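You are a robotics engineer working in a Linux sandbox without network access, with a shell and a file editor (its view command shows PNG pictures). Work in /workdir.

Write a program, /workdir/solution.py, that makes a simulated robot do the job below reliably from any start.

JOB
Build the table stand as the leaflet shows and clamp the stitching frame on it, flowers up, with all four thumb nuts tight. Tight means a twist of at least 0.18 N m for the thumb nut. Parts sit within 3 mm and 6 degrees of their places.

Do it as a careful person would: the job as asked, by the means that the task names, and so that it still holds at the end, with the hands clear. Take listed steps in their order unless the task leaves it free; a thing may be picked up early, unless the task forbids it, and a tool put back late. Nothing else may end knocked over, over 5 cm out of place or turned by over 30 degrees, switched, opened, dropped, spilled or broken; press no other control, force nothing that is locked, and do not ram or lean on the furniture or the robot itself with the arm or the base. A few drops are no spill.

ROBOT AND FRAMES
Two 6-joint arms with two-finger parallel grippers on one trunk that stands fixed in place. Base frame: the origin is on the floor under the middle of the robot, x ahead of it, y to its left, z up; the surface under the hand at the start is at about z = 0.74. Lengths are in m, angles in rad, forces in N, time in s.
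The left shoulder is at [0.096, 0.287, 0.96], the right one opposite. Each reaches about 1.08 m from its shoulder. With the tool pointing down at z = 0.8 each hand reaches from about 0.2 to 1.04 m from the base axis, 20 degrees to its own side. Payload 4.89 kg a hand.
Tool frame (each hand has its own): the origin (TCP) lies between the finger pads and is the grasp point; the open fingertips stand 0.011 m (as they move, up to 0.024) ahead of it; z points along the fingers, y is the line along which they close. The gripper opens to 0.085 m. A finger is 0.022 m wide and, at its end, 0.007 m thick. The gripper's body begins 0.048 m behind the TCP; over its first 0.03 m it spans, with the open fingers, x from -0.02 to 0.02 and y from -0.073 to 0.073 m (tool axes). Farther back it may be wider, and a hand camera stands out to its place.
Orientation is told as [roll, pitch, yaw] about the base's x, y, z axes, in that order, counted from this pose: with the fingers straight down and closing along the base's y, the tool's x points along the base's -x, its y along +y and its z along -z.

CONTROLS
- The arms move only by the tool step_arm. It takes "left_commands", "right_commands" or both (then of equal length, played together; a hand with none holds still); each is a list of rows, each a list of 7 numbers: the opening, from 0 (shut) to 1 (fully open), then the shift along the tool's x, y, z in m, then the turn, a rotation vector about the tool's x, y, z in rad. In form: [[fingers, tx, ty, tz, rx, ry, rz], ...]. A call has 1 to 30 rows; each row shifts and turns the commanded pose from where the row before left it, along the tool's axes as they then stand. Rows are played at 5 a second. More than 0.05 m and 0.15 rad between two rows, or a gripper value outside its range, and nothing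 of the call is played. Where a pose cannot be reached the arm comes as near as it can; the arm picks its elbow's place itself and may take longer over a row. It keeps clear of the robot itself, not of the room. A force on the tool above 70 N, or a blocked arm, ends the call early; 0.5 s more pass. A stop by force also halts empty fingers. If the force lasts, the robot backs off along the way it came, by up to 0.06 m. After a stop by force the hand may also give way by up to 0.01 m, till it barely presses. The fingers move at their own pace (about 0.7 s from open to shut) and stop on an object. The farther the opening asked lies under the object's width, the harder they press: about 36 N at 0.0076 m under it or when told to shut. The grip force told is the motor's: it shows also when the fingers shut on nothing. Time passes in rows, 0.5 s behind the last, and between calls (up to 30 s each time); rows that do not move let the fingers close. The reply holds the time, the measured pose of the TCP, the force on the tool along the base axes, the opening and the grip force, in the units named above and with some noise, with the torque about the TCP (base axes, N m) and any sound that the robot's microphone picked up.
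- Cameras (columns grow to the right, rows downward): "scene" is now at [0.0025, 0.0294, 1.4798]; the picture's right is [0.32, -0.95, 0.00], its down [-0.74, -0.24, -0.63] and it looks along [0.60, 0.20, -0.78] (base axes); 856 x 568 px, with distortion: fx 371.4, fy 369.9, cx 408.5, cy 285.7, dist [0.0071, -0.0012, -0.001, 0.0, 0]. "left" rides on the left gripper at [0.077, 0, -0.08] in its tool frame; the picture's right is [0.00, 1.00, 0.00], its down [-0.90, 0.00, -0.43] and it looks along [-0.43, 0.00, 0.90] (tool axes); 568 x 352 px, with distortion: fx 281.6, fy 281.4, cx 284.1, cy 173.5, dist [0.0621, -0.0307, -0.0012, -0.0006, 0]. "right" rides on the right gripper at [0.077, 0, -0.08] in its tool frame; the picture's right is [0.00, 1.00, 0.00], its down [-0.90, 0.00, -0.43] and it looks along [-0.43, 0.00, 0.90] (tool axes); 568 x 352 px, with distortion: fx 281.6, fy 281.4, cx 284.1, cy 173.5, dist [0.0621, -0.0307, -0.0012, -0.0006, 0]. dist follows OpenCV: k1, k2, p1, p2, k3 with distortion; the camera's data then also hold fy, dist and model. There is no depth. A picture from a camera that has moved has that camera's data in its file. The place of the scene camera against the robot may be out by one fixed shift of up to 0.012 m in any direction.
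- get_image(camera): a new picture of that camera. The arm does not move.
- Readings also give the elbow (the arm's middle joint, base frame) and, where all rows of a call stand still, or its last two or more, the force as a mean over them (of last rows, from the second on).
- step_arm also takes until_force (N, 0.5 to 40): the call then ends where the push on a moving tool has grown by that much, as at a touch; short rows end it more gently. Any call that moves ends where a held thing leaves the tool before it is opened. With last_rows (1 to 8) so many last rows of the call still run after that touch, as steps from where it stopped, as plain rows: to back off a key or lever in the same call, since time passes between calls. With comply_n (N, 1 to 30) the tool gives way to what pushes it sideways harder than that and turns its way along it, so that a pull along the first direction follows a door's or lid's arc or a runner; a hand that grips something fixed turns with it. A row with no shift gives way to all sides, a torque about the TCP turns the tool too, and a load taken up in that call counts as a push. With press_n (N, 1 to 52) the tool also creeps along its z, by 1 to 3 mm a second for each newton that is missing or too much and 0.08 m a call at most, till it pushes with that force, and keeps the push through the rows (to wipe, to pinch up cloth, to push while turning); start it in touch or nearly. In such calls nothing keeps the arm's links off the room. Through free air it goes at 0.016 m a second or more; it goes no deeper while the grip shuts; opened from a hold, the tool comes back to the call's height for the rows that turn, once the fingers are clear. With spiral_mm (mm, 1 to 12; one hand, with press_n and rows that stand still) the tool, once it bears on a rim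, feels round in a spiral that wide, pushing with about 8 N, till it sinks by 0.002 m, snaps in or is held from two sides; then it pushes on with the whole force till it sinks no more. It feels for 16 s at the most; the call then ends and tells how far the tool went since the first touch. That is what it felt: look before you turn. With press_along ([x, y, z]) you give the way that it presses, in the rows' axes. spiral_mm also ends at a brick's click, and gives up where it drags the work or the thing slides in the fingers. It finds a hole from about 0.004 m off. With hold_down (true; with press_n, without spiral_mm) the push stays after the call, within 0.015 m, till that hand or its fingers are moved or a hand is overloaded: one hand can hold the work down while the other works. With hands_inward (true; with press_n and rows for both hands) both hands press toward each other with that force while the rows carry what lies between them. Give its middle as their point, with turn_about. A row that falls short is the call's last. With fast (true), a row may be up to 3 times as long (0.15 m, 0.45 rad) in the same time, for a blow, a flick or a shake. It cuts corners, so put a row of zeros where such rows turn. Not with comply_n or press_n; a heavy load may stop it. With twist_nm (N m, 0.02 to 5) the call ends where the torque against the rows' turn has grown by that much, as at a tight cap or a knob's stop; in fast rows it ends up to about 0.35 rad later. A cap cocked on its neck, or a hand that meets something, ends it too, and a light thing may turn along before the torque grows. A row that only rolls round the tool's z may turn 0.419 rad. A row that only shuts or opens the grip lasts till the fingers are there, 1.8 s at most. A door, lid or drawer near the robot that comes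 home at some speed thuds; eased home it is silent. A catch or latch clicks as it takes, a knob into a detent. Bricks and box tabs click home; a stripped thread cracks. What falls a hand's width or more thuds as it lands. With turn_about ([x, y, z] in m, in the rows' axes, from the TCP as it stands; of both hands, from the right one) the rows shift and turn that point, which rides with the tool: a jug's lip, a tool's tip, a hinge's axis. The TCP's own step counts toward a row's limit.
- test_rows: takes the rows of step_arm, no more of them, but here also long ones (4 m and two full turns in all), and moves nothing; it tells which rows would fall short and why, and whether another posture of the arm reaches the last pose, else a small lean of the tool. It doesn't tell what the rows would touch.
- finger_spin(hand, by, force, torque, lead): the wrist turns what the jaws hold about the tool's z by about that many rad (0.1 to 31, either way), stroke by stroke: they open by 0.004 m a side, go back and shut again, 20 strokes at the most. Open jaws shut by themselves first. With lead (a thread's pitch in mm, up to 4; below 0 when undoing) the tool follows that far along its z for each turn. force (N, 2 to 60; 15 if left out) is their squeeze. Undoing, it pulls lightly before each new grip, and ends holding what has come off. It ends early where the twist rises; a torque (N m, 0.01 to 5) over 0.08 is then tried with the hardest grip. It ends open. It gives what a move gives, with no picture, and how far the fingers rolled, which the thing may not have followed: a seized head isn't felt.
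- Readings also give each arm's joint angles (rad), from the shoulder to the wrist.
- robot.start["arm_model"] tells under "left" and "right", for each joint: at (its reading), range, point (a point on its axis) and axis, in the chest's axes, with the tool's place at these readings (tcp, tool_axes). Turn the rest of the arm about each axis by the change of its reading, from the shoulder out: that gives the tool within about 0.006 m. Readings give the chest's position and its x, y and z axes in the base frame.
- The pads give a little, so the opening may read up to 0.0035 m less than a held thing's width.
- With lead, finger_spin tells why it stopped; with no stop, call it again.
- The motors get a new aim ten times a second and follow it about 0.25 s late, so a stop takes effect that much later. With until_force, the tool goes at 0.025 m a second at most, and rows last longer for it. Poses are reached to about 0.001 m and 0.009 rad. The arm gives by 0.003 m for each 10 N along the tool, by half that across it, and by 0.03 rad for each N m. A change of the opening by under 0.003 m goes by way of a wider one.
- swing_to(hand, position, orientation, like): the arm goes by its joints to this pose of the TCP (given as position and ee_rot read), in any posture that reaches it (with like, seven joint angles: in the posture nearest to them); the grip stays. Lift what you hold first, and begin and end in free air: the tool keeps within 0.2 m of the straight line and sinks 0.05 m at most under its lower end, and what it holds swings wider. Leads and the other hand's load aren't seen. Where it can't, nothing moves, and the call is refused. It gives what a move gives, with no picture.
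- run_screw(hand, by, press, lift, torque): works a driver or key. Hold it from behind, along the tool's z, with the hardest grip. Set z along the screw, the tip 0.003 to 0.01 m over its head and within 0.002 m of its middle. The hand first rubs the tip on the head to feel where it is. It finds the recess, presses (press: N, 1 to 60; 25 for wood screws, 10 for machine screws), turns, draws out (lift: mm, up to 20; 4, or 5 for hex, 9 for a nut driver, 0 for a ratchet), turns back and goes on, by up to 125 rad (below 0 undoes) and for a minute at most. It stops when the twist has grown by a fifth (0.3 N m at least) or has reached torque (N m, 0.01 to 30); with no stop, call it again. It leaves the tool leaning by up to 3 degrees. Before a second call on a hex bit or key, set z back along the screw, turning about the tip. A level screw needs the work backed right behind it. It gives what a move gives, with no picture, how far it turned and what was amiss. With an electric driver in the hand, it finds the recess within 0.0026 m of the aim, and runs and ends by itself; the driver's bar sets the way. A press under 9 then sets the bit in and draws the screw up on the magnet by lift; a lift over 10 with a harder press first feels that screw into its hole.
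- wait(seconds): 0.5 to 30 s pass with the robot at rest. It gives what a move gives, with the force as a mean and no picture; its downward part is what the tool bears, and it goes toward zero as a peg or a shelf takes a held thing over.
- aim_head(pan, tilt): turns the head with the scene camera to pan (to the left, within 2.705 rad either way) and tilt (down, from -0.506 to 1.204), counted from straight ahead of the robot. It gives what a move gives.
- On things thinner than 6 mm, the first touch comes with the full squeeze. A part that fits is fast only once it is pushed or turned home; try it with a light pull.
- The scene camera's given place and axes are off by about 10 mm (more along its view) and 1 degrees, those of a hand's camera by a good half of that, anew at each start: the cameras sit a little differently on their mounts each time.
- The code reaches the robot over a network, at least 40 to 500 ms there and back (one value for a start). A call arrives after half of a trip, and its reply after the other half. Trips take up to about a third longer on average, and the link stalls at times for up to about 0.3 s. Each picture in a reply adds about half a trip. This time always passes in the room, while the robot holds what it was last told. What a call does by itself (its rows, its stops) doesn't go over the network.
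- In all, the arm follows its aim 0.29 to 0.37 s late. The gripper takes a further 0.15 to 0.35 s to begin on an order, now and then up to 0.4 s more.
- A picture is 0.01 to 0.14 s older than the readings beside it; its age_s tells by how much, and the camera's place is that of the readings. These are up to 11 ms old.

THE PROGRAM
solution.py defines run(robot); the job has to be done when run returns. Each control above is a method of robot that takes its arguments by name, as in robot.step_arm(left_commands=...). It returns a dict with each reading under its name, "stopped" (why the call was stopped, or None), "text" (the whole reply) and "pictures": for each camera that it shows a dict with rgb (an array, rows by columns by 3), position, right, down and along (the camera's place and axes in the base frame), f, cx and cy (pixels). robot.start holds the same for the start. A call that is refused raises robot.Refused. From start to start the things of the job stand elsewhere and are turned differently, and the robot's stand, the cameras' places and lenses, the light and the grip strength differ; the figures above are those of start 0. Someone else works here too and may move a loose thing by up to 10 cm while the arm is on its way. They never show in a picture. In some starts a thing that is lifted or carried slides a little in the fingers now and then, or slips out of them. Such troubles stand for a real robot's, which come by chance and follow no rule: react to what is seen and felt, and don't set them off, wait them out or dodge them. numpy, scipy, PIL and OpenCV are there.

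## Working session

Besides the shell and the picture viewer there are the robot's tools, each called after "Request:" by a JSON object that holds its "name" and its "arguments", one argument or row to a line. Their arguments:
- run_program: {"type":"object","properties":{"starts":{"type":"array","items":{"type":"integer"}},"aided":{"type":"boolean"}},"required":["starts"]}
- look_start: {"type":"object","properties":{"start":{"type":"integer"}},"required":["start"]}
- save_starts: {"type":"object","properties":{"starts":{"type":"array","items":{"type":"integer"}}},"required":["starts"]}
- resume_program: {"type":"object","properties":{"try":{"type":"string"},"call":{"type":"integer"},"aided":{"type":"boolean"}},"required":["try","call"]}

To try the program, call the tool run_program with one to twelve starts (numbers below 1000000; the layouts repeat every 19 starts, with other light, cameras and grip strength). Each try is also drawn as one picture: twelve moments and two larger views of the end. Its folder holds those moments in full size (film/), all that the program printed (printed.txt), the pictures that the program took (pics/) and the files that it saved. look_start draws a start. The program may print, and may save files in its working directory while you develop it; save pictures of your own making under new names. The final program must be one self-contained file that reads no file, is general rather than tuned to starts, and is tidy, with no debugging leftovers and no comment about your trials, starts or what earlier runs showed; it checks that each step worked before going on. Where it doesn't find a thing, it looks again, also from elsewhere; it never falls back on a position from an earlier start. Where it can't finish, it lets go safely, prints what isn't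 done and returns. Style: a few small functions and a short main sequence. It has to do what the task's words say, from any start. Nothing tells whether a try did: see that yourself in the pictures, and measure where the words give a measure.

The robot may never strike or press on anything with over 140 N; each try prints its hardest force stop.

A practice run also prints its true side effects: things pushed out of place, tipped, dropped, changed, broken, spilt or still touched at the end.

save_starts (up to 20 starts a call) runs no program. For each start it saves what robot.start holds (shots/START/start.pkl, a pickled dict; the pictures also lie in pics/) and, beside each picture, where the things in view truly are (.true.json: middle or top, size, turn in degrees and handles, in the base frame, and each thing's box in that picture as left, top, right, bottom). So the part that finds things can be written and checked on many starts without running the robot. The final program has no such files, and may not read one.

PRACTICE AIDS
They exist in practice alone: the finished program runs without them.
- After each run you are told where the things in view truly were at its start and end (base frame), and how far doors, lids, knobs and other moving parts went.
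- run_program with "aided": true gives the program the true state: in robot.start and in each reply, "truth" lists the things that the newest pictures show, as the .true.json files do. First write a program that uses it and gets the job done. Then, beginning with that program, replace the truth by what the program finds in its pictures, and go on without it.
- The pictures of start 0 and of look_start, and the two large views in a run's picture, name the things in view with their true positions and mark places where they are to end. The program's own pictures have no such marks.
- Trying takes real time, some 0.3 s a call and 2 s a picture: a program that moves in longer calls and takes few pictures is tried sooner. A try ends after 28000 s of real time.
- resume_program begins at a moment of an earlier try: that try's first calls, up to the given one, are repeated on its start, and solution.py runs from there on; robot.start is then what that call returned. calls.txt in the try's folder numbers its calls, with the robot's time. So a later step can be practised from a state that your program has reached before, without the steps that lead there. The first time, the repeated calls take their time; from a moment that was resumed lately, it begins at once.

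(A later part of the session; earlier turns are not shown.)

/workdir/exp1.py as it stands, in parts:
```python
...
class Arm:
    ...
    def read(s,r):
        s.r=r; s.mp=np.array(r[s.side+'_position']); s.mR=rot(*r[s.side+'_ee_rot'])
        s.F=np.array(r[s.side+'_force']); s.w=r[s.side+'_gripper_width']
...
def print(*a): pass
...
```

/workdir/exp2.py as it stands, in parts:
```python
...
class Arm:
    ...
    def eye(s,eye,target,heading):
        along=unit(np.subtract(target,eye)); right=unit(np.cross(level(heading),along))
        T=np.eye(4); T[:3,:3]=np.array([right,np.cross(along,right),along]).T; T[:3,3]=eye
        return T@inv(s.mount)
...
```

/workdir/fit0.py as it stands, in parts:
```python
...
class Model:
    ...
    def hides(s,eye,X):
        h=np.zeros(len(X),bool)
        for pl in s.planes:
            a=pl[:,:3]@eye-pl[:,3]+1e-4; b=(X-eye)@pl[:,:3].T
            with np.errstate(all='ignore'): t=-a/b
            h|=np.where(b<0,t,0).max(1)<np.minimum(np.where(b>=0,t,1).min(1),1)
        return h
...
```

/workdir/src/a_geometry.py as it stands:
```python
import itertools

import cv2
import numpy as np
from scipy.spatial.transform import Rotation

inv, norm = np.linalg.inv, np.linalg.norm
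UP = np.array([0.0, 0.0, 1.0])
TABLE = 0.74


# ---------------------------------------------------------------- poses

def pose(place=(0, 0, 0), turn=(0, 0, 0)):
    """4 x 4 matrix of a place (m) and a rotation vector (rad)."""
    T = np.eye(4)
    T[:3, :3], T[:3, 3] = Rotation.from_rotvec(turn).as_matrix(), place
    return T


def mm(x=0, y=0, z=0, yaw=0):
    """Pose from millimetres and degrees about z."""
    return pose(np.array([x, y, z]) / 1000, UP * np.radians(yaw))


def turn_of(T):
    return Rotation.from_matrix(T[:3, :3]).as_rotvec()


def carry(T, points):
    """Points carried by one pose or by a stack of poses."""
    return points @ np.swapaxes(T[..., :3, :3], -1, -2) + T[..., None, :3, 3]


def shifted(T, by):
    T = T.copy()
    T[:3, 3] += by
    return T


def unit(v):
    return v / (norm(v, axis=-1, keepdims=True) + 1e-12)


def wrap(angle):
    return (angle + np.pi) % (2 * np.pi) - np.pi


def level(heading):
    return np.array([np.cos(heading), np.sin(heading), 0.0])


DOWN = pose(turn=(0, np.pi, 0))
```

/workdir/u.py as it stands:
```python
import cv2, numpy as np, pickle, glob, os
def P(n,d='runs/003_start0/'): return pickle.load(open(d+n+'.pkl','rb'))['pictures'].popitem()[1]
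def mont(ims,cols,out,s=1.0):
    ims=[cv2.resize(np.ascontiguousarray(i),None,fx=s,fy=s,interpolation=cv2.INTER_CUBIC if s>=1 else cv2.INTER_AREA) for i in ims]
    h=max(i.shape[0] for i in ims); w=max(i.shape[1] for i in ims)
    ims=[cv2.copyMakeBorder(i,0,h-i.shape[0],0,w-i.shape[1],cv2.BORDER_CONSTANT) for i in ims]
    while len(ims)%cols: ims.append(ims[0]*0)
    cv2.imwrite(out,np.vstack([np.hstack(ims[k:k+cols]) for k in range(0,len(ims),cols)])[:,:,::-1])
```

View /workdir/v/s.png

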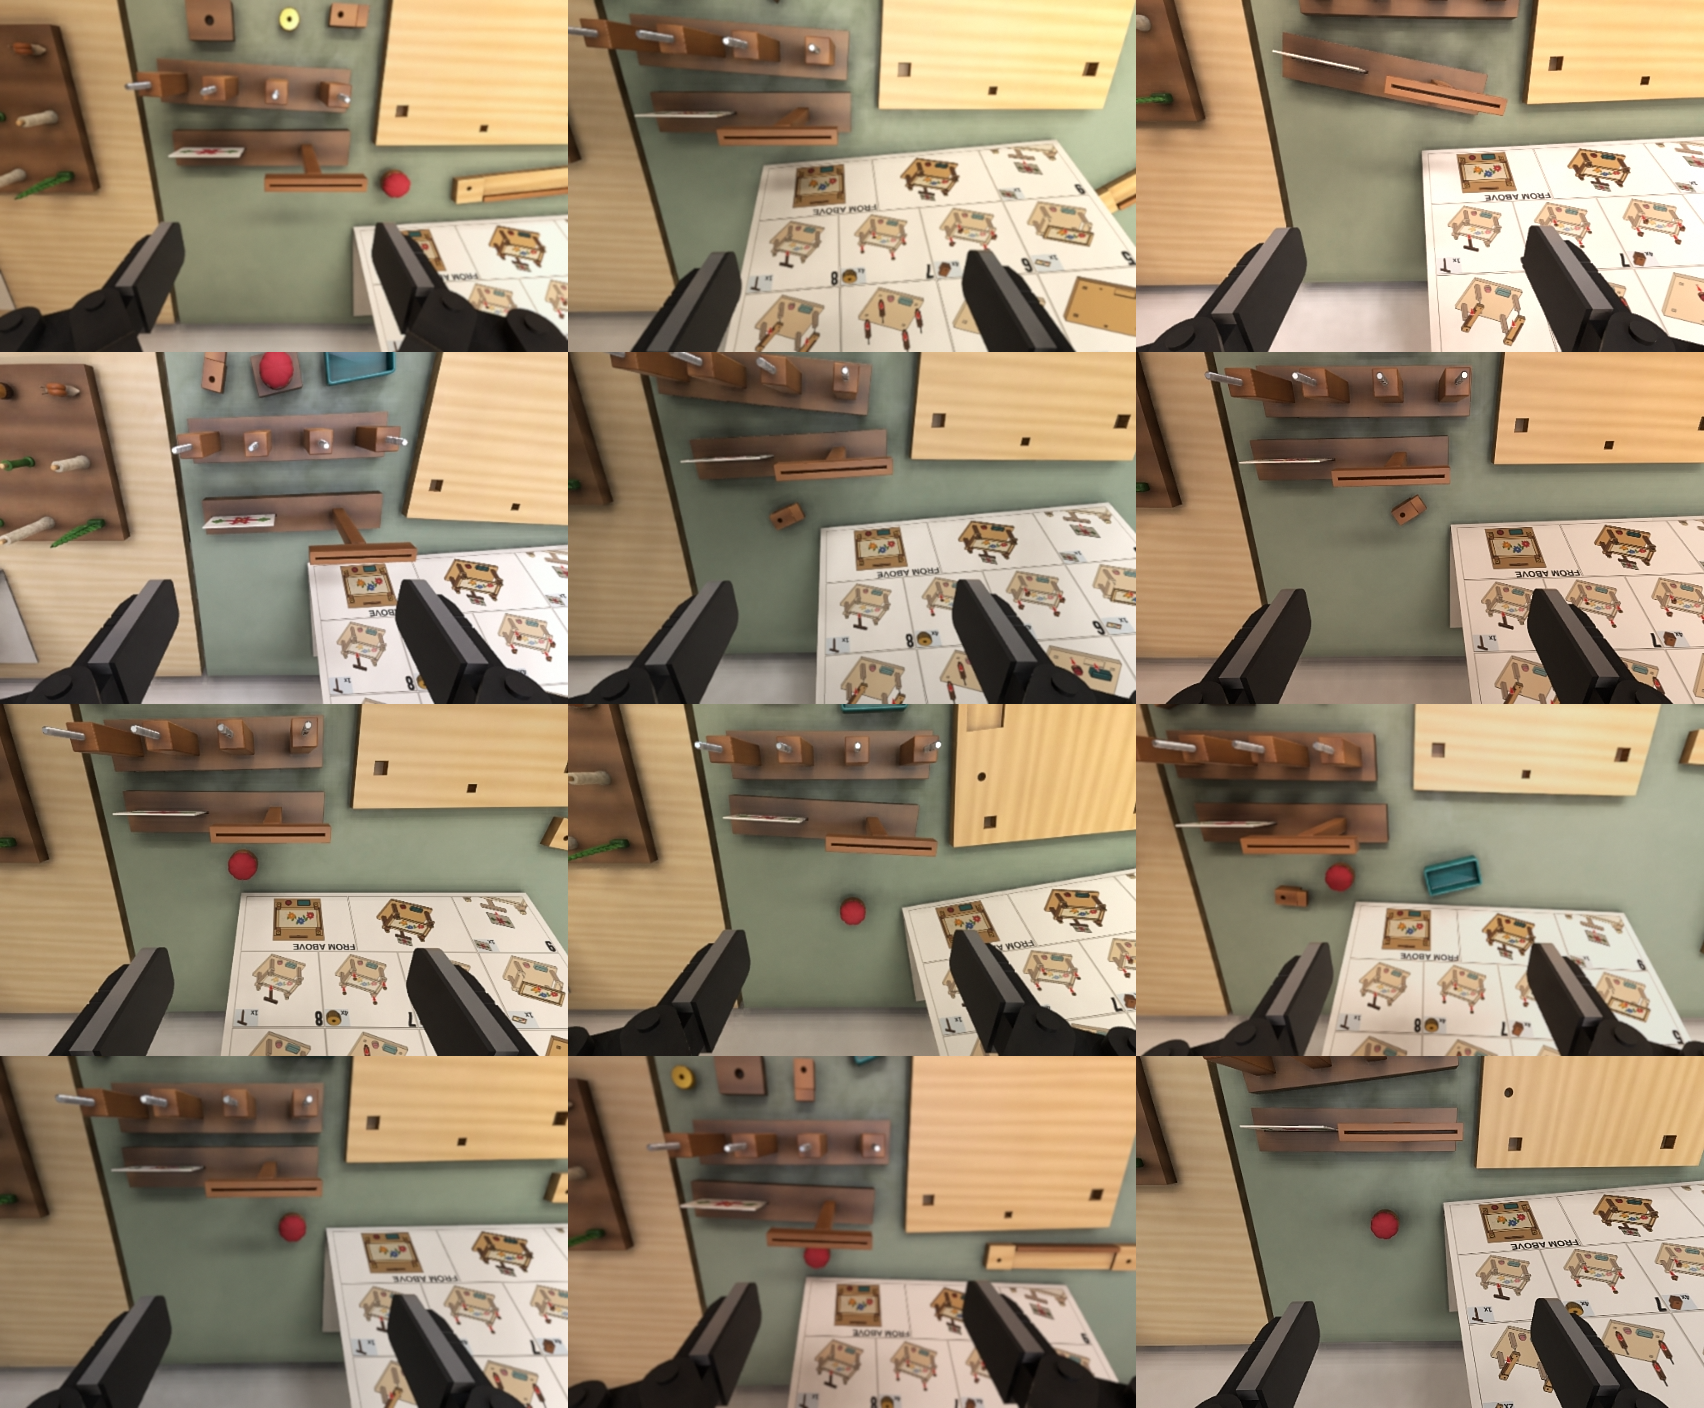

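```bash
cd /workdir; ls runs/008_start8 runs/008_start8/film | head -40; python - <<'E'
import sys; sys.path.insert(0,'.')
from u import *
exec(open('src/a_geometry.py').read())
def load(i): return pickle.load(open(glob.glob('runs/00[89]_start%d/survey.pkl'%i)[0],'rb'))
np.set_printoptions(precision=3,suppress=True,linewidth=200)
for i in range(0,19,2):
    o,s=load(i)
    for side in('left','right'):
        p=s['pictures'][side]; T=pose(s[side+'_position'],Rotation.from_euler('xyz',s[side+'_ee_rot']).as_rotvec())@DOWN
        print(i,side,(inv(T)@np.r_[p['position'],1])[:3],T[:3,:3].T@p['along'],p['f'],p['rgb'].shape,end=' | ')
    print(s['chest position'],s['arm_model']['left']['point'][0],s['left_position'],s['right_position'])
E
```

```text
runs/008_start8:
calls.txt
film
film.png
pics
printed.txt
solution.py
survey.pkl

runs/008_start8/film:
00_0s.png
01_6s.png
02_11s.png
03_11s.png
04_18s.png
05_25s.png
06_33s.png
07_38s.png
08_46s.png
09_46s.png
10_53s.png
11_57s.png
0 left [ 0.076  0.    -0.079] [-0.431 -0.001  0.902] 281.6 (352, 568, 3) | 0 right [ 0.076 -0.    -0.08 ] [-0.43  -0.001  0.902] 281.6 (352, 568, 3) | [-0.0001, -0.0001, 0.9601] [0.06, 0.42, 0.0] [0.6116, 0.4318, 0.9877] [0.5995, -0.2036, 1.0619]
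2 left [ 0.076 -0.    -0.079] [-0.43  -0.001  0.903] 281.6 (352, 568, 3) | 2 right [ 0.077 -0.001 -0.08 ] [-0.431 -0.     0.903] 281.6 (352, 568, 3) | [-0.0001, 0.0, 0.9598] [0.06, 0.42, 0.0] [0.5557, 0.548, 0.9945] [0.5558, -0.0725, 1.077]
4 left [ 0.077 -0.001 -0.079] [-0.431 -0.     0.902] 281.6 (352, 568, 3) | 4 right [ 0.077 -0.001 -0.08 ] [-0.431 -0.001  0.902] 281.6 (352, 568, 3) | [0.0001, 0.0, 0.96] [0.06, 0.42, 0.0] [0.6937, 0.3193, 1.0064] [0.5367, -0.1617, 1.077]
6 left [ 0.076  0.    -0.079] [-0.43  -0.     0.903] 281.6 (352, 568, 3) | 6 right [ 0.077 -0.    -0.08 ] [-0.43  -0.     0.903] 281.6 (352, 568, 3) | [-0.0001, 0.0001, 0.96] [0.06, 0.42, 0.0] [0.6441, 0.35, 1.0762] [0.6654, -0.2415, 1.0205]
8 left [ 0.076  0.    -0.079] [-0.431 -0.002  0.902] 281.6 (352, 568, 3) | 8 right [ 0.076 -0.    -0.08 ] [-0.431 -0.001  0.902] 281.6 (352, 568, 3) | [0.0, -0.0, 0.9601] [0.06, 0.42, 0.0] [0.5496, 0.1105, 1.0131] [0.5852, -0.3604, 1.0029]
10 left [ 0.076 -0.001 -0.079] [-0.431 -0.001  0.902] 281.6 (352, 568, 3) | 10 right [ 0.077 -0.001 -0.08 ] [-0.431 -0.001  0.902] 281.6 (352, 568, 3) | [-0.0001, 0.0001, 0.96] [0.06, 0.42, 0.0] [0.5446, 0.3028, 0.9948] [0.6662, -0.183, 1.0301]
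12 left [ 0.076  0.    -0.079] [-0.43   0.001  0.903] 281.6 (352, 568, 3) | 12 right [ 0.077 -0.001 -0.08 ] [-0.43   0.001  0.903] 281.6 (352, 568, 3) | [-0.0, -0.0001, 0.96] [0.06, 0.42, 0.0] [0.6073, 0.3063, 1.0334] [0.5308, -0.1798, 0.9871]
14 left [ 0.077  0.001 -0.079] [-0.431  0.     0.902] 281.6 (352, 568, 3) | 14 right [ 0.076  0.    -0.08 ] [-0.431  0.     0.902] 281.6 (352, 568, 3) | [0.0, -0.0, 0.9602] [0.06, 0.42, 0.0] [0.5073, 0.3235, 1.052] [0.5553, -0.0772, 1.0736]
16 left [ 0.078 -0.001 -0.08 ] [-0.431  0.001  0.902] 281.6 (352, 568, 3) | 16 right [ 0.077  0.    -0.08 ] [-0.431  0.001  0.902] 281.6 (352, 568, 3) | [0.0001, -0.0001, 0.96] [0.06, 0.42, 0.0] [0.5843, 0.2758, 1.0921] [0.5097, -0.3057, 1.0908]
18 left [ 0.076  0.    -0.079] [-0.43  -0.001  0.903] 281.6 (352, 568, 3) | 18 right [ 0.077 -0.001 -0.08 ] [-0.429 -0.001  0.903] 281.6 (352, 568, 3) | [-0.0001, -0.0001, 0.96] [0.06, 0.42, 0.0] [0.5841, 0.2201, 1.0463] [0.6041, -0.2787, 1.0523]
```

View /workdir/runs/008_start8/film.png

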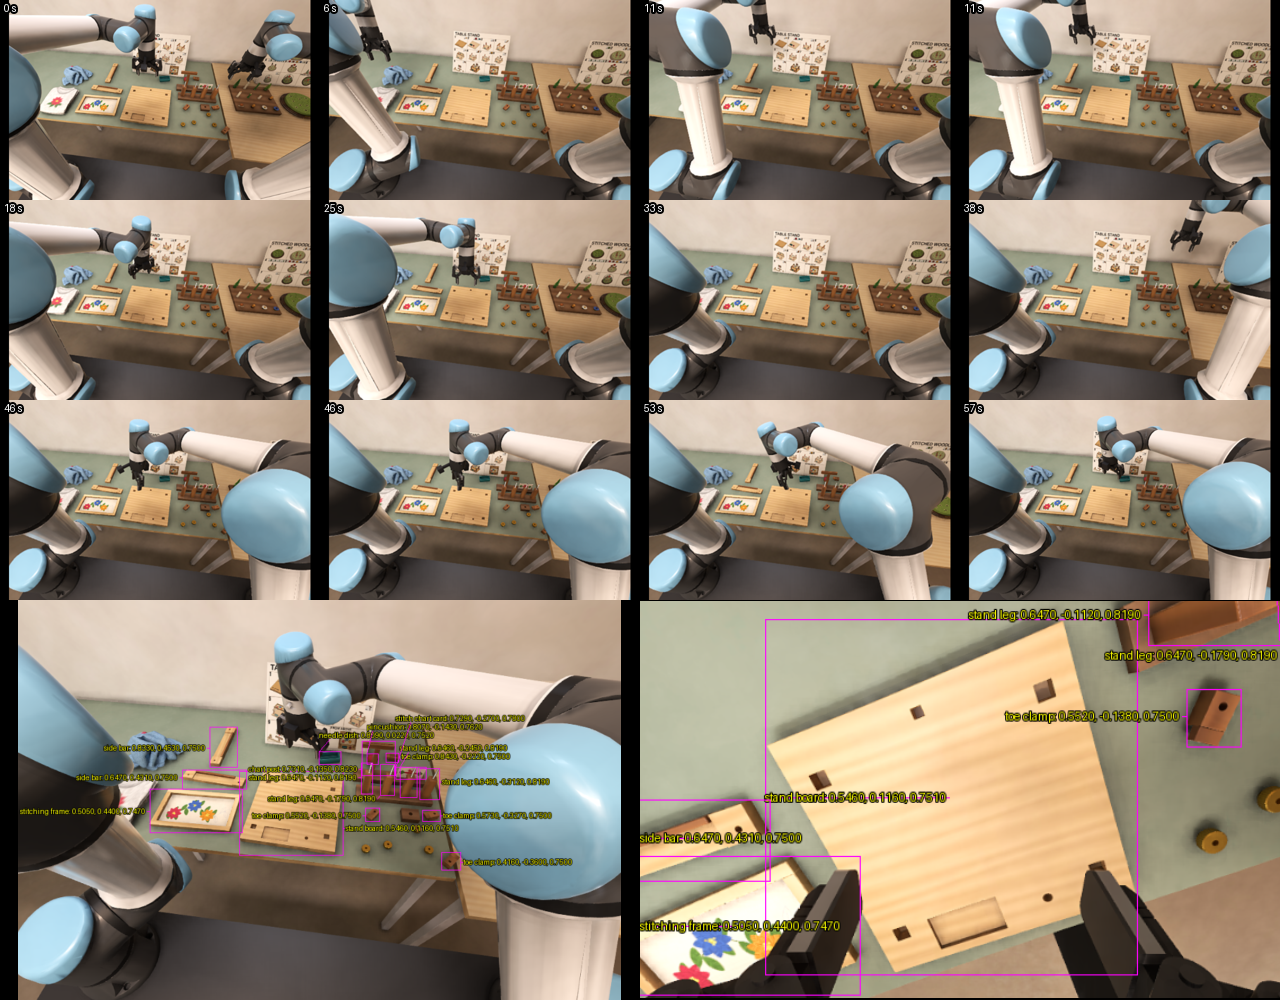

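```bash
cd /workdir; python - <<'E'
import cv2,glob,json
from u import *
a=cv2.imread('runs/008_start8/film/09_46s.png')[:,:,::-1]; print(a.shape)
b=cv2.imread('runs/008_start8/film/04_18s.png')[:,:,::-1]
c=cv2.imread('runs/008_start8/film/00_0s.png')[:,:,::-1]
h,w=a.shape[:2]; f=lambda im,x,y: (255*(im[int(y*h):int(y*h)+170,int(x*w):int(x*w)+150]/255)**0.55).astype('uint8')
mont([f(a,.33,.18),f(b,.38,.12),f(c,.7,.12)],3,'v/s.png',3)
for f in glob.glob('shots/*/pics/*.true.json'):
    for t in json.load(open(f))['things']:
        if 'leaf' in t['name']: print(f,t)
E
head -c 900 runs/008_start8/calls.txt; ls runs/008_start8/pics | head -5; cat runs/008_start8/pics/*json | head -c 700
```

```text
(400, 640, 3)
1 2.6 s step_arm
2 5.6 s step_arm
3 5.8 s get_image
4 7.8 s step_arm
5 8.0 s get_image
6 10.5 s step_arm
7 10.8 s get_image
8 12.7 s step_arm
9 12.9 s get_image
10 18.0 s step_arm
11 18.2 s get_image
12 21.6 s step_arm
13 21.8 s get_image
14 24.9 s step_arm
15 25.2 s get_image
16 28.5 s step_arm
17 28.7 s get_image
18 32.7 s step_arm
19 35.9 s step_arm
20 36.1 s get_image
21 38.1 s step_arm
22 38.3 s get_image
23 40.6 s step_arm
24 40.8 s get_image
25 42.7 s step_arm
26 42.9 s get_image
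27 45.8 s step_arm
28 46.0 s get_image
29 49.4 s step_arm
30 49.7 s get_image
31 52.8 s step_arm
32 53.0 s get_image
33 56.4 s step_arm
34 56.6 s get_image
000_left.json
000_left.png
000_right.json
000_right.png
000_scene.json
{"position": [0.4736, 0.1107, 1.0922], "right": [-0.0003, 1.0, -0.0022], "down": [0.9023, 0.0012, 0.431], "along": [0.4311, -0.0019, -0.9023], "f": 281.6, "cx": 284.1, "cy": 173.5, "fy": 281.4, "dist": [0.0621, -0.0307, -0.0012, -0.0006, 0], "model": "radial", "age_s": 0.052}{"position": [0.509, -0.3608, 1.0829], "right": [-0.0003, 1.0, -0.0016], "down": [0.9023, 0.001, 0.431], "along": [0.431, -0.0013, -0.9023], "f": 281.6, "cx": 284.1, "cy": 173.5, "fy": 281.4, "dist": [0.0621, -0.0307, -0.0012, -0.0006, 0], "model": "radial", "age_s": 0.053}{"position": [0.006, 0.0119, 1.4793], "right": [0.1278, -0.9918, 0.0], "down": [-0.7739, -0.0997, -0.6254], "along": [0.6203, 0.0799, -0.7803], "f": 3
```

View /workdir/v/s.png

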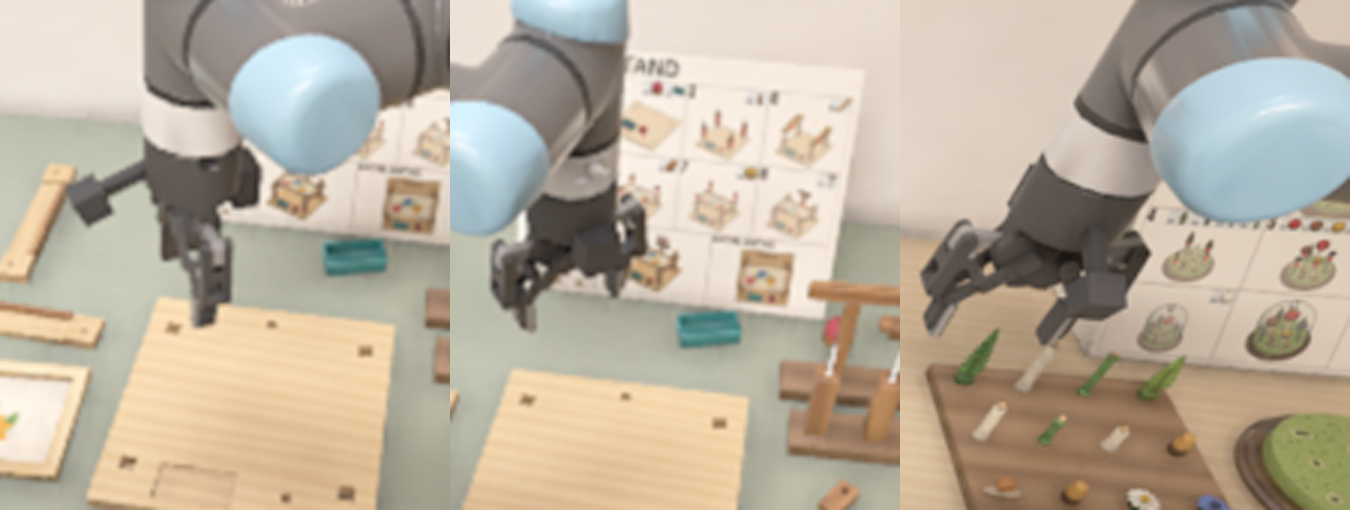

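```bash
cd /workdir; sed -i 's/ring if np.ndim(ring) else/ring if isinstance(ring, tuple) else/' src/b_shapes.py
cat > src/c_vision.py <<'E'


# ---------------------------------------------------------------- seeing

class Camera:
    """A hand camera: its mount as told, the correction found for it, and the table's tint in it."""

    def __init__(self, mount):
        self.mount, self.fix, self.tints = mount, np.eye(4), []

    def learn_tint(self, view):
        pixels = view.image[::4, ::4][view.clear[::4, ::4]]
        tint = tint_of(pixels[pixels[:, 1] > 60])
        self.tints.append(np.median(tint[tint[:, 0] <= np.percentile(tint[:, 0], 15)], 0))

    def is_colour(self, rgb, colour):
        red, blue = np.moveaxis(tint_of(rgb) - np.median(self.tints, 0), -1, 0)
        if colour == 'wood':
            return (red > 0.13) & (red < 0.85) & (blue < 0.1)
        if colour == 'brass':
            return ((blue < -0.3) & (red < 0.6) & (red > -0.05)) | (rgb.min(-1) > 215)
        if colour == 'white':
            return (red > -0.03) & (red < 0.3) & (blue > 0.02)
        return {'teal': red < -0.15, 'red': red > 0.7, 'any': np.isfinite(red)}[colour]


def tint_of(rgb):
    return np.log((rgb[..., ::2] + 4) / (rgb[..., 1:2] + 4))


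def camera_pose(picture):
    axes = np.array([picture['right'], picture['down'], picture['along']]).T
    return pose(picture['position'], Rotation.from_matrix(axes).as_rotvec())


class View:
    """One picture of a hand camera."""

    def __init__(self, picture, camera, width):
        self.rgb, self.camera, self.width = picture['rgb'], camera, width
        self.image = cv2.GaussianBlur(self.rgb.astype(np.float32), (0, 0), 0.6)
        self.focal, self.centre = np.array([picture['f'], picture['fy']]), np.array([picture['cx'], picture['cy']])
        self.dist, self.told = picture['dist'], camera_pose(picture)
        self.tool = self.told @ inv(camera.mount)
        self.mask_fingers()

    @property
    def T(self):
        return self.told @ self.camera.fix

    def mask_fingers(self):
        rows, columns = self.rgb.shape[:2]
        pixels = np.stack(np.meshgrid(np.arange(1.5, columns, 4), np.arange(1.5, rows, 4)), -1)
        rays = np.c_[(pixels.reshape(-1, 2) - self.centre) / self.focal, np.ones(pixels.size // 2)]
        mount = self.camera.mount @ self.camera.fix
        hidden = gripper(round(self.width * 1000)).entries(mount[:3, 3], carry(mount, rays))[:, 4:].min(1) < 1
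        hidden = cv2.dilate(hidden.reshape(pixels.shape[:2]).astype(np.uint8), np.ones((3, 3)))
        self.clear = cv2.resize(hidden, (columns, rows), interpolation=cv2.INTER_NEAREST) == 0
        self.clear[:4] = self.clear[-4:] = self.clear[:, :4] = self.clear[:, -4:] = False

    def project(self, points):
        local = carry(inv(self.T).astype(points.dtype), points)
        depth = np.maximum(local[..., 2], 1e-4)
        x, y = np.clip(local[..., 0] / depth, -1.3, 1.3), np.clip(local[..., 1] / depth, -0.9, 0.9)
        k1, k2, p1, p2, k3 = self.dist
        r = x * x + y * y
        bulge = 1 + r * (k1 + r * (k2 + r * k3))
        bent = np.stack([x * bulge + 2 * p1 * x * y + p2 * (r + 2 * x * x), y * bulge + 2 * p2 * x * y + p1 * (r + 2 * y * y)], -1)
        return (bent * self.focal + self.centre).astype(np.float32)

    def is_clear(self, pixels):
        return cv2.remap(self.clear.view(np.uint8), pixels, None, cv2.INTER_NEAREST) > 0

    def sees(self, points, others=()):
        seen = self.is_clear(self.project(points)[None])[0] if len(points) else np.zeros(0, bool)
        for other in others:
            if seen.any():
                seen[seen] = ~other.hides(self.T[:3, 3], points[seen])
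        return seen

    def shown(self, thing, others):
        """Indices of the thing's edge points that should show in this picture."""
        i = thing.shape.edges_from(thing.own(self.T[:3, 3]))
        return i[self.sees(carry(thing.T, thing.shape.points[i]), others)]

    def match(self, thing, i, reach):
        """For these edge points: place, pixels per metre across the edge, offset and strength of the nearest edge."""
        points, along = carry(thing.T, thing.shape.points[i]), thing.shape.tangents[i] @ thing.T[:3, :3].T
        across = unit(np.cross(points - self.T[:3, 3], along))
        pixels = self.project(points)
        step, run = self.project(points + across * 1e-3) - pixels, unit(self.project(points + along * 1e-3) - pixels)
        normal = run[:, ::-1] * np.float32([1, -1])
        offsets = np.arange(-reach - 1, reach + 1.1, 0.5, dtype=np.float32)
        line = pixels[:, None] + offsets[:, None] * normal[:, None]
        a, b, c = (cv2.remap(self.image, line + k * run[:, None], None, cv2.INTER_LINEAR, borderMode=cv2.BORDER_REPLICATE)
                   for k in (-1, 0, 1))
        profile = (a + b + c) / 3
        slope = norm(profile[:, 2:] - profile[:, :-2], axis=2)
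        before, here, after, offsets = slope[:, :-2], slope[:, 1:-1], slope[:, 2:], offsets[2:-2]
        peak = (here >= after) & (here > before) & (here > norm(a - c, axis=2)[:, 2:-2])
        k = np.arange(len(i)), np.argmax(peak * np.sqrt(here) * np.exp(-(offsets / reach) ** 2), 1)
        offset = offsets[k[1]] + 0.25 * (before[k] - after[k]) / np.minimum(before[k] - 2 * here[k] + after[k], -1e-6)
        scale = 1e3 * (step * normal).sum(1, keepdims=True)
        return points, across * scale, np.where(peak[k], offset, 0), peak[k] * np.clip((here[k] - 2) / 10, 0, 1)


FLAT = (0.02, 0.02, 0, 0, 0, 0.3)
FREE = (0.02, 0.02, 0.004, 0.1, 0.1, 0.3)


def fit(thing, views, spread=FLAT, others=(), reaches=(6, 4, 3, 2, 2), frame=None, camera=None):
    """Move the thing till its edges lie on those in the pictures; `spread` says how freely along and about
    the axes of `frame`. With a camera, its correction is found too."""
    frame = pose(thing.middle) if frame is None else frame
    others = [other for other in others if other is not thing]
    spread = np.r_[spread, np.repeat([0.01, 0.02], 3) * (camera is not None)]
    start, fix, x = inv(frame) @ thing.T, camera and camera.fix, np.zeros(12)
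    for n, reach in enumerate(reaches):
        if n % 3 == 0:
            shown = [(view, i) for view in views if len(i := view.shown(thing, others))]
        if not shown:
            break
        rows = []
        for view, i in shown:
            points, across, offset, strength = view.match(thing, i, reach)
            levers = [np.c_[across @ T[:3, :3], np.cross(points - T[:3, 3], across) @ T[:3, :3]] for T in (frame, view.T)]
            rows.append(np.c_[levers[0], -levers[1], offset, strength])
        rows = np.concatenate(rows)
        J, offset, step = rows[:, :12] * spread, rows[:, 12], np.zeros(12)
        for width in (1.0, 0.6, 0.4, 0.3, 0.25):
            weight = rows[:, 13] / (1 + ((offset - J @ step) / (reach * width)) ** 2)
            step = np.linalg.solve(J.T @ (weight[:, None] * J) + np.eye(12), J.T @ (weight * offset) - x)
        x += step
        thing.T = frame @ pose(*np.split((x * spread)[:6], 2)) @ start
        if camera:
            camera.fix = fix @ pose(*np.split((x * spread)[6:], 2))
    return thing


def likeness(thing, views, others=()):
    """From 0 to 1, how well the pictures show the thing there: its edges, weighed by its colours."""
    others = [other for other in others if other is not thing]
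    edges, colours = [], []
    for view in views:
        i = view.shown(thing, others)
        if len(i):
            _, _, offset, strength = view.match(thing, i, 1.5)
            edges += list(np.minimum(2 * strength, 1) * np.exp(-(offset / 1.3) ** 2))
            points = carry(thing.T, thing.shape.inner)
            seen = view.sees(points, [other for other in others if other.gaps(points).min() > 0])
            rgb = cv2.remap(view.image, view.project(points)[None], None, cv2.INTER_LINEAR)[0]
            wanted = thing.shape.colours_from(thing.own(view.T[:3, 3]))
            colours += [ok for c in set(wanted) for ok in view.camera.is_colour(rgb[seen & (wanted == c)], c)]
    return sum(edges) / (len(edges) + 6) * min(1, 0.25 + (sum(colours) + 0.5) / (len(colours) + 1))


class Plan:
    """The pictures laid over each other on level planes, to look for a shape at every place and turn."""
    CELL, WAYS = 0.002, 8

    def __init__(self, views, low, high):
        self.views, self.low, self.planes = views, np.array(low), {}
        self.grid = np.stack(np.meshgrid(*(np.arange(a, b, self.CELL) for a, b in zip(low, high)), indexing='ij'), -1)

    def plane(self, z):
        """Maps of edges in each direction and of each colour at this height."""
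        if z not in self.planes:
            names = ['wood', 'brass', 'white', 'teal', 'red']
            points = np.dstack([self.grid, np.full(self.grid.shape[:2], z)]).astype(np.float32)
            total, count = np.zeros((7, *points.shape[:2]), np.float32), np.full(points.shape[:2], 0.3, np.float32)
            for view in self.views:
                pixels = view.project(points)
                seen = view.is_clear(pixels) & (norm(points[..., :2] - view.T[:2, 3], axis=2) < 1.2 * (view.T[2, 3] - z))
                rgb = cv2.remap(view.image, pixels, None, cv2.INTER_LINEAR, borderMode=cv2.BORDER_REPLICATE)
                gx, gy = (cv2.Sobel(rgb, -1, *d, scale=1 / 8)[seen] for d in ((0, 1), (1, 0)))
                xx, yy, xy = (gx * gx).sum(1), (gy * gy).sum(1), (gx * gy).sum(1)
                total[:, seen] += [*np.array([xx - yy, 2 * xy]) / (xx + yy + 60), *(view.camera.is_colour(rgb[seen], c) for c in names)]
                count += seen
            total /= count
            ways = [2 * np.pi * k / self.WAYS for k in range(self.WAYS)]
            edges = [np.maximum(0, total[0] * np.cos(a) + total[1] * np.sin(a) - 0.3 * np.hypot(*total[:2])) / 0.7 for a in ways]
            self.planes[z] = {name: (255 * m).astype(np.uint8) for name, m in [*enumerate(edges), *zip(names, total[2:])]}
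        return self.planes[z]

    def guesses(self, shape, rest, count, others=(), turns=2 * np.pi):
        """The likeliest poses of the shape, resting as given, clear of the other things."""
        thing, above = Thing('', rest, shape), rest[:3, 3] + (1e-4, 2e-4, 50)
        i = shape.edges_from(thing.own(above))
        i = i[np.unique(np.linspace(0, len(i) - 1, 90).astype(int))]
        points, along = carry(rest, np.r_[shape.points[i], shape.inner]), shape.tangents[i] @ rest[:3, :3].T
        heights = np.round(points[:, 2] / 0.008) * 0.008
        colours = list(shape.colours_from(thing.own(above)))
        reach = norm(points[:, :2], axis=1).max()
        stride, pad = 1 + (reach > 0.06), int(reach / self.CELL) + 2

        @functools.lru_cache(None)
        def layer(z, name):
            grown = cv2.dilate(self.plane(z)[name], np.ones((2 * stride - 1,) * 2))
            return np.pad(grown, pad)

        def mean(cells, heights, names):
            total = np.zeros(best.shape, np.uint16)
            used = [(x, y, z, name) for (x, y), z, name in zip(cells, heights, names) if name != 'any']
            for x, y, z, name in used:
                total += layer(z, name)[x::stride, y::stride][:best.shape[0], :best.shape[1]]
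            return total * np.float32(1 / 255 / len(used)) if used else 1

        grid = self.grid[::stride, ::stride]
        best, turn = np.zeros(grid.shape[:2], np.float32), np.zeros(grid.shape[:2], np.float32)
        for yaw in np.arange(0, turns, 1.5 * stride * self.CELL / reach):
            cells = np.round(carry(pose(turn=UP * yaw), points)[:, :2] / self.CELL).astype(int) + pad
            ways = np.round((np.arctan2(along[:, 1], along[:, 0]) + yaw + np.pi / 2) * self.WAYS / np.pi).astype(int) % self.WAYS
            score = mean(cells, heights, ways) * (0.2 + mean(cells[len(i):], heights[len(i):], colours))
            turn[score > best] = yaw
            best = np.maximum(best, score)
        peaks = np.argwhere((best == cv2.dilate(best, np.ones((9, 9)))) & (best > 0.1))
        peaks = sorted(map(tuple, peaks), key=lambda cell: -best[cell])[:400]
        poses = (pose((*grid[cell], 0), UP * turn[cell]) @ rest for cell in peaks)
        free = (T for T in poses if all(other.gaps(carry(T, shape.inner)).min() > -0.001 for other in others))
        return list(itertools.islice(free, count))
E
cat > t1.py <<'E'
from dev import *
def setup(i):
    o,s=load(i); cams={}; V={'left':[],'right':[]}
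    for side in V:
        T=pose(s[side+'_position'],Rotation.from_euler('xyz',s[side+'_ee_rot']).as_rotvec())@DOWN
        cams[side]=Camera(inv(T)@camera_pose(s['pictures'][side]))
    for tag,side,p,_ in o:
        v=View(p,cams[side],0.085); V[side].append(v)
        if tag=='survey': cams[side].learn_tint(v)
    return cams,V
if __name__=='__main__':
  out={}
  for i in map(int,sys.argv[1:]):
    t0=time.time(); cams,V=setup(i); tb=[t for t in truth(i) if t['name']=='stand board'][0]
    t1=time.time(); g=Plan(V['left'][:4],(.25,-.5),(1.05,.85)).guesses(SHAPES['board'],pose(UP*TABLE),3,turns=np.pi/2)
    B=[fit(Thing('board',T),V['left'][:4],reaches=(10,6,4,3)) for T in g]; sc=[likeness(b,V['left'][:4]) for b in B]
    t2=time.time(); b=B[int(np.argmax(sc))]; print(i,'coarse',np.round(sc,2),pp(b.T),'truth',tb['centre'],tb['yaw'])
    for side in V:
        c=cams[side]; vs=V[side][4:]
        fit(b,vs,(.02,.02,.003,0,0,.1),reaches=(16,12,8,6,4),camera=c)
        for v in V[side]: v.mask_fingers()
        q=[Thing('board',b.T@mm(yaw=90*k)) for k in range(4)]; sc=[likeness(t,vs) for t in q]; b=q[int(np.argmax(sc))]
        fit(b,V[side],(.02,.02,.003,0,0,.1),reaches=(4,3,2,2,2),camera=c)
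        for v in V[side]: v.mask_fingers()
        print('  ',side,np.round(sc,2),round(likeness(b,vs),2),'err',(b.middle-tb['centre']).round(4)*1000,pp(b.T)[5],'fix',pp(c.fix))
        out[i,side]=c.fix,b.T
    print('   t',round(t1-t0,1),round(t2-t1,1),round(time.time()-t2,1))
  old=pickle.load(open('cal.pkl','rb')) if os.path.exists('cal.pkl') else {}
  pickle.dump({**old,**out},open('cal.pkl','wb'))
  mont([draw(v,[b])*np.where(cv2.resize(v.clear.astype('uint8'),None,fx=2,fy=2),1,0)[...,None].astype('uint8')//2+draw(v,[b])//2 for v in V['right'][4:]],2,'v/s.png',.7)
E
export OMP_NUM_THREADS=1 OPENBLAS_NUM_THREADS=1; python t1.py 0 7 12 4
```

```text
0 coarse [0.43 0.27 0.23] [630.4 260.6 740.    0.    0.   89.9] truth [0.631, 0.26, 0.751] -90.0
   left [0.71 0.43 0.96 0.42] 0.96 err [ 0.7  0.1 -0.9] -90.0 fix [  1.9  -1.7 -10.2  -0.8   0.2   0.4]
   right [0.9  0.4  0.65 0.41] 0.9 err [ 0.6 -0.5 -0.3] -90.0 fix [  3.2   2.6 -12.3   0.4  -0.2  -0.1]
   t 1.5 2.1 3.2
7 coarse [0.7  0.21 0.25] [623.4 250.3 740.    0.    0.    5.5] truth [0.618, 0.254, 0.751] 5.0
   left [0.94 0.39 0.68 0.4 ] 0.94 err [ 0.7 -0.7 -1.5] 5.5 fix [ 3.2 -2.4  2.7  0.5 -0.  -0.4]
   right [0.95 0.41 0.69 0.42] 0.95 err [-0.1 -0.4  0.2] 5.5 fix [ 2.1  2.  -4.5  0.1 -0.2 -0. ]
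   t 1.4 2.1 3.0
12 coarse [0.41 0.25 0.24] [657.9 251.3 740.    0.    0.    5. ] truth [0.658, 0.252, 0.751] 95.0
   left [0.41 0.95 0.4  0.68] 0.94 err [ 1.1  0.3 -0.7] 94.8 fix [-2.5  1.3  2.5  0.   0.4  0.3]
   right [0.94 0.4  0.69 0.41] 0.94 err [ 0.7 -0.2 -0.7] 94.8 fix [-1.2  4.6  1.8 -0.3  0.2  0.3]
   t 1.3 2.0 2.6
4 coarse [0.32 0.19 0.17] [599.8 199.6 740.    0.    0.   88.7] truth [0.593, 0.212, 0.751] -91.0
   left [0.69 0.42 0.95 0.4 ] 0.95 err [ 0.5 -1.4 -1. ] -90.9 fix [ 2.8 -4.  10.8  0.2  0.   1. ]
   right [0.94 0.4  0.68 0.41] 0.94 err [-0.  -1.1 -1.5] -91.0 fix [ 2.9  1.9  5.2 -0.2  0.3  0.3]
   t 1.3 2.0 3.1
```

```bash
cd /workdir; export OMP_NUM_THREADS=1 OPENBLAS_NUM_THREADS=1; python t1.py 1 2 3 5 6 8 9 10 11 13 14 15 16 17 18 | grep -v "^   t"
```

```text
1 coarse [0.48 0.18 0.23] [577.7 156.9 740.    0.    0.   89.2] truth [0.583, 0.162, 0.751] -91.0
   left [0.69 0.42 0.95 0.4 ] 0.96 err [ 0.5  0.1 -1.6] -90.8 fix [ 5.5  2.3 13.8  0.1 -0.8 -0.2]
   right [0.92 0.4  0.67 0.41] 0.92 err [ 0.3 -0.5 -0.2] -90.8 fix [ 0.5 -6.2  7.4 -0.6  0.2  0.3]
2 coarse [0.47 0.25 0.26] [587.5 267.3 740.    0.    0.   91.6] truth [0.579, 0.267, 0.751] -88.0
   left [0.68 0.41 0.94 0.4 ] 0.94 err [ 0.3 -0.5 -0.7] -88.4 fix [-0.4 -5.5  1.   0.2 -0.1  0.3]
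   right [0.9  0.38 0.65 0.39] 0.9 err [-0.4 -0.9  1.1] -88.3 fix [ 1.7  2.9  4.7 -0.4  0.4  0.4]
3 coarse [0.43 0.27 0.31] [677.2 304.6 740.    0.    0.   86.9] truth [0.68, 0.306, 0.751] -93.0
   left [0.72 0.42 0.98 0.41] 0.98 err [ 0.3 -0.4 -0.4] -93.3 fix [-2.9  1.4 17.7 -0.2 -0.2  0.2]
   right [0.94 0.4  0.69 0.41] 0.94 err [-0.3 -0.8 -0.9] -93.3 fix [ 0.1  2.5  6.  -0.  -0.3  0.1]
5 coarse [0.46 0.27 0.16] [580.5 221.5 740.    0.    0.   90.5] truth [0.59, 0.226, 0.751] -90.0
   left [0.68 0.41 0.95 0.4 ] 0.95 err [-0.1 -1.  -0.6] -89.6 fix [ 3.3  8.2  4.4 -0.3 -0.2  0.5]
   right [0.95 0.41 0.69 0.42] 0.95 err [-0.1 -0.5 -0.8] -89.7 fix [-0.1 -0.6  5.8 -0.   0.4 -0. ]
6 coarse [0.56 0.25 0.19] [589.1 206.5 740.    0.    0.   89.9] truth [0.581, 0.21, 0.751] -90.0
   left [0.69 0.42 0.95 0.4 ] 0.96 err [ 0.3  0.2 -1.1] -90.0 fix [ 1.2 -5.1 -2.5  0.5  0.5 -0.3]
   right [0.96 0.4  0.7  0.41] 0.96 err [ 0.1 -0.3 -0.4] -90.0 fix [-1.8 -1.9 13.3 -0.3  0.  -0.1]
8 coarse [0.5  0.19 0.17] [548.4 117.5 740.    0.    0.   87.9] truth [0.546, 0.116, 0.751] -92.0
   left [0.67 0.41 0.94 0.39] 0.94 err [ 1.4 -0.3 -0.3] -92.2 fix [ 0.6  0.2 -4.6 -0.1  0.1  0.2]
   right [0.93 0.42 0.67 0.42] 0.93 err [ 1. -1.  0.] -92.2 fix [-3.3 -2.6 -8.7  0.8 -0.4  0.1]
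9 coarse [0.47 0.25 0.19] [582.4 210.5 740.    0.    0.   90. ] truth [0.581, 0.21, 0.751] -90.0
   left [0.67 0.41 0.93 0.39] 0.93 err [ 0.7  0.  -0.8] -90.0 fix [ 0.2  0.1 -4.2  0.1  0.2 -0.2]
   right [0.91 0.4  0.65 0.4 ] 0.91 err [ 0.4 -0.7 -0.7] -90.0 fix [ 2.8 -1.   5.4  0.2 -0.2  0.4]
10 coarse [0.23 0.16 0.24] [763.7 198.4 740.    0.    0.    0.4] truth [0.675, 0.199, 0.751] -89.0
   left [0.23 0.24 0.24 0.23] 0.29 err [90.7  0.5  0. ] -179.0 fix [-3.3  6.9  6.   0.2 -0.2  0.8]
   right [0.28 0.25 0.24 0.28] 0.28 err [91.1  0.6  0.6] -178.9 fix [-2.9  3.3 -4.2  0.7 -0.1  0.6]
11 coarse [0.52 0.19 0.18] [584.6 203.3 740.    0.    0.   -0.3] truth [0.585, 0.202, 0.751] 0.0
   left [0.94 0.4  0.68 0.42] 0.94 err [ 0.6 -1.1 -1.4] -0.3 fix [  1.8   5.2 -10.2   0.1   0.3   0.2]
   right [0.97 0.42 0.71 0.43] 0.97 err [-0.  -1.  -0.7] -0.3 fix [-1.  -4.   2.6  0.  -0.   0.8]
13 coarse [0.47 0.14 0.15] [690.1 220.6 740.    0.    0.   89.1] truth [0.687, 0.217, 0.751] -91.0
   left [0.7  0.42 0.95 0.41] 0.95 err [ 0.8 -1.2 -1.6] -90.9 fix [  2.4  -2.2 -12.7  -0.1  -0.    0.1]
   right [0.92 0.4  0.67 0.41] 0.92 err [-0.  -1.1 -0.6] -90.9 fix [ 1.2  5.9 -9.4 -0.2 -0.4  0.2]
14 coarse [0.46 0.23 0.23] [644.7 270.6 740.    0.    0.   89.4] truth [0.647, 0.269, 0.751] -91.0
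   left [0.72 0.43 0.97 0.42] 0.98 err [-0.   0.7 -0.8] -90.6 fix [-0.1  2.9 -5.7 -0.1  0.2  0.3]
   right [0.95 0.41 0.71 0.42] 0.95 err [0.4 0.3 0.3] -90.6 fix [-6.7 -2.9  0.2  0.2  0.1 -0.7]
15 coarse [0.49 0.21 0.2 ] [590.6 106.3 740.    0.    0.   91.2] truth [0.584, 0.099, 0.751] -89.0
   left [0.69 0.43 0.96 0.41] 0.96 err [-0.4  0.9 -1.7] -88.6 fix [ 1.8 -3.4 -8.6  0.4 -0.  -0.4]
   right [0.93 0.41 0.68 0.42] 0.92 err [ 0.3  0.7 -0.4] -88.6 fix [ 5.2 -3.2  4.5 -0.7 -0.   0.4]
16 coarse [0.43 0.22 0.15] [638.8 211.9 740.    0.    0.    5.3] truth [0.641, 0.209, 0.751] -175.0
   left [0.66 0.4  0.91 0.4 ] 0.9 err [-0.2  0.1 -0.4] -174.8 fix [-4.3  0.8  5.   0.   0.  -0.4]
   right [0.95 0.42 0.69 0.44] 0.95 err [-0.2  0.6 -0.3] -174.8 fix [-0.5 -5.7 -7.9 -0.5  0.1 -0.2]
17 coarse [0.47 0.2  0.23] [543.1 226.9 740.    0.    0.   92.4] truth [0.55, 0.224, 0.751] -88.0
   left [0.68 0.4  0.94 0.39] 0.95 err [-0.2 -0.4 -0.7] -87.6 fix [-0.2  4.8  6.1  0.1 -0.5 -0.5]
   right [0.92 0.4  0.67 0.4 ] 0.92 err [-0.4  0.1 -1.5] -87.7 fix [-0.2  6.  -1.  -0.  -0.2  0.3]
18 coarse [0.49 0.23 0.21] [534.4 139.2 740.    0.    0.   88.1] truth [0.537, 0.146, 0.751] -92.0
   left [0.68 0.4  0.95 0.39] 0.95 err [ 0.5  0.1 -0.4] -91.9 fix [-0.6  2.   2.6 -0.   0.6  0.2]
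   right [0.92 0.4  0.66 0.4 ] 0.92 err [-0.1 -0.3 -0.6] -92.0 fix [-0.7  1.6  0.4 -0.4  0.6 -0.5]
```

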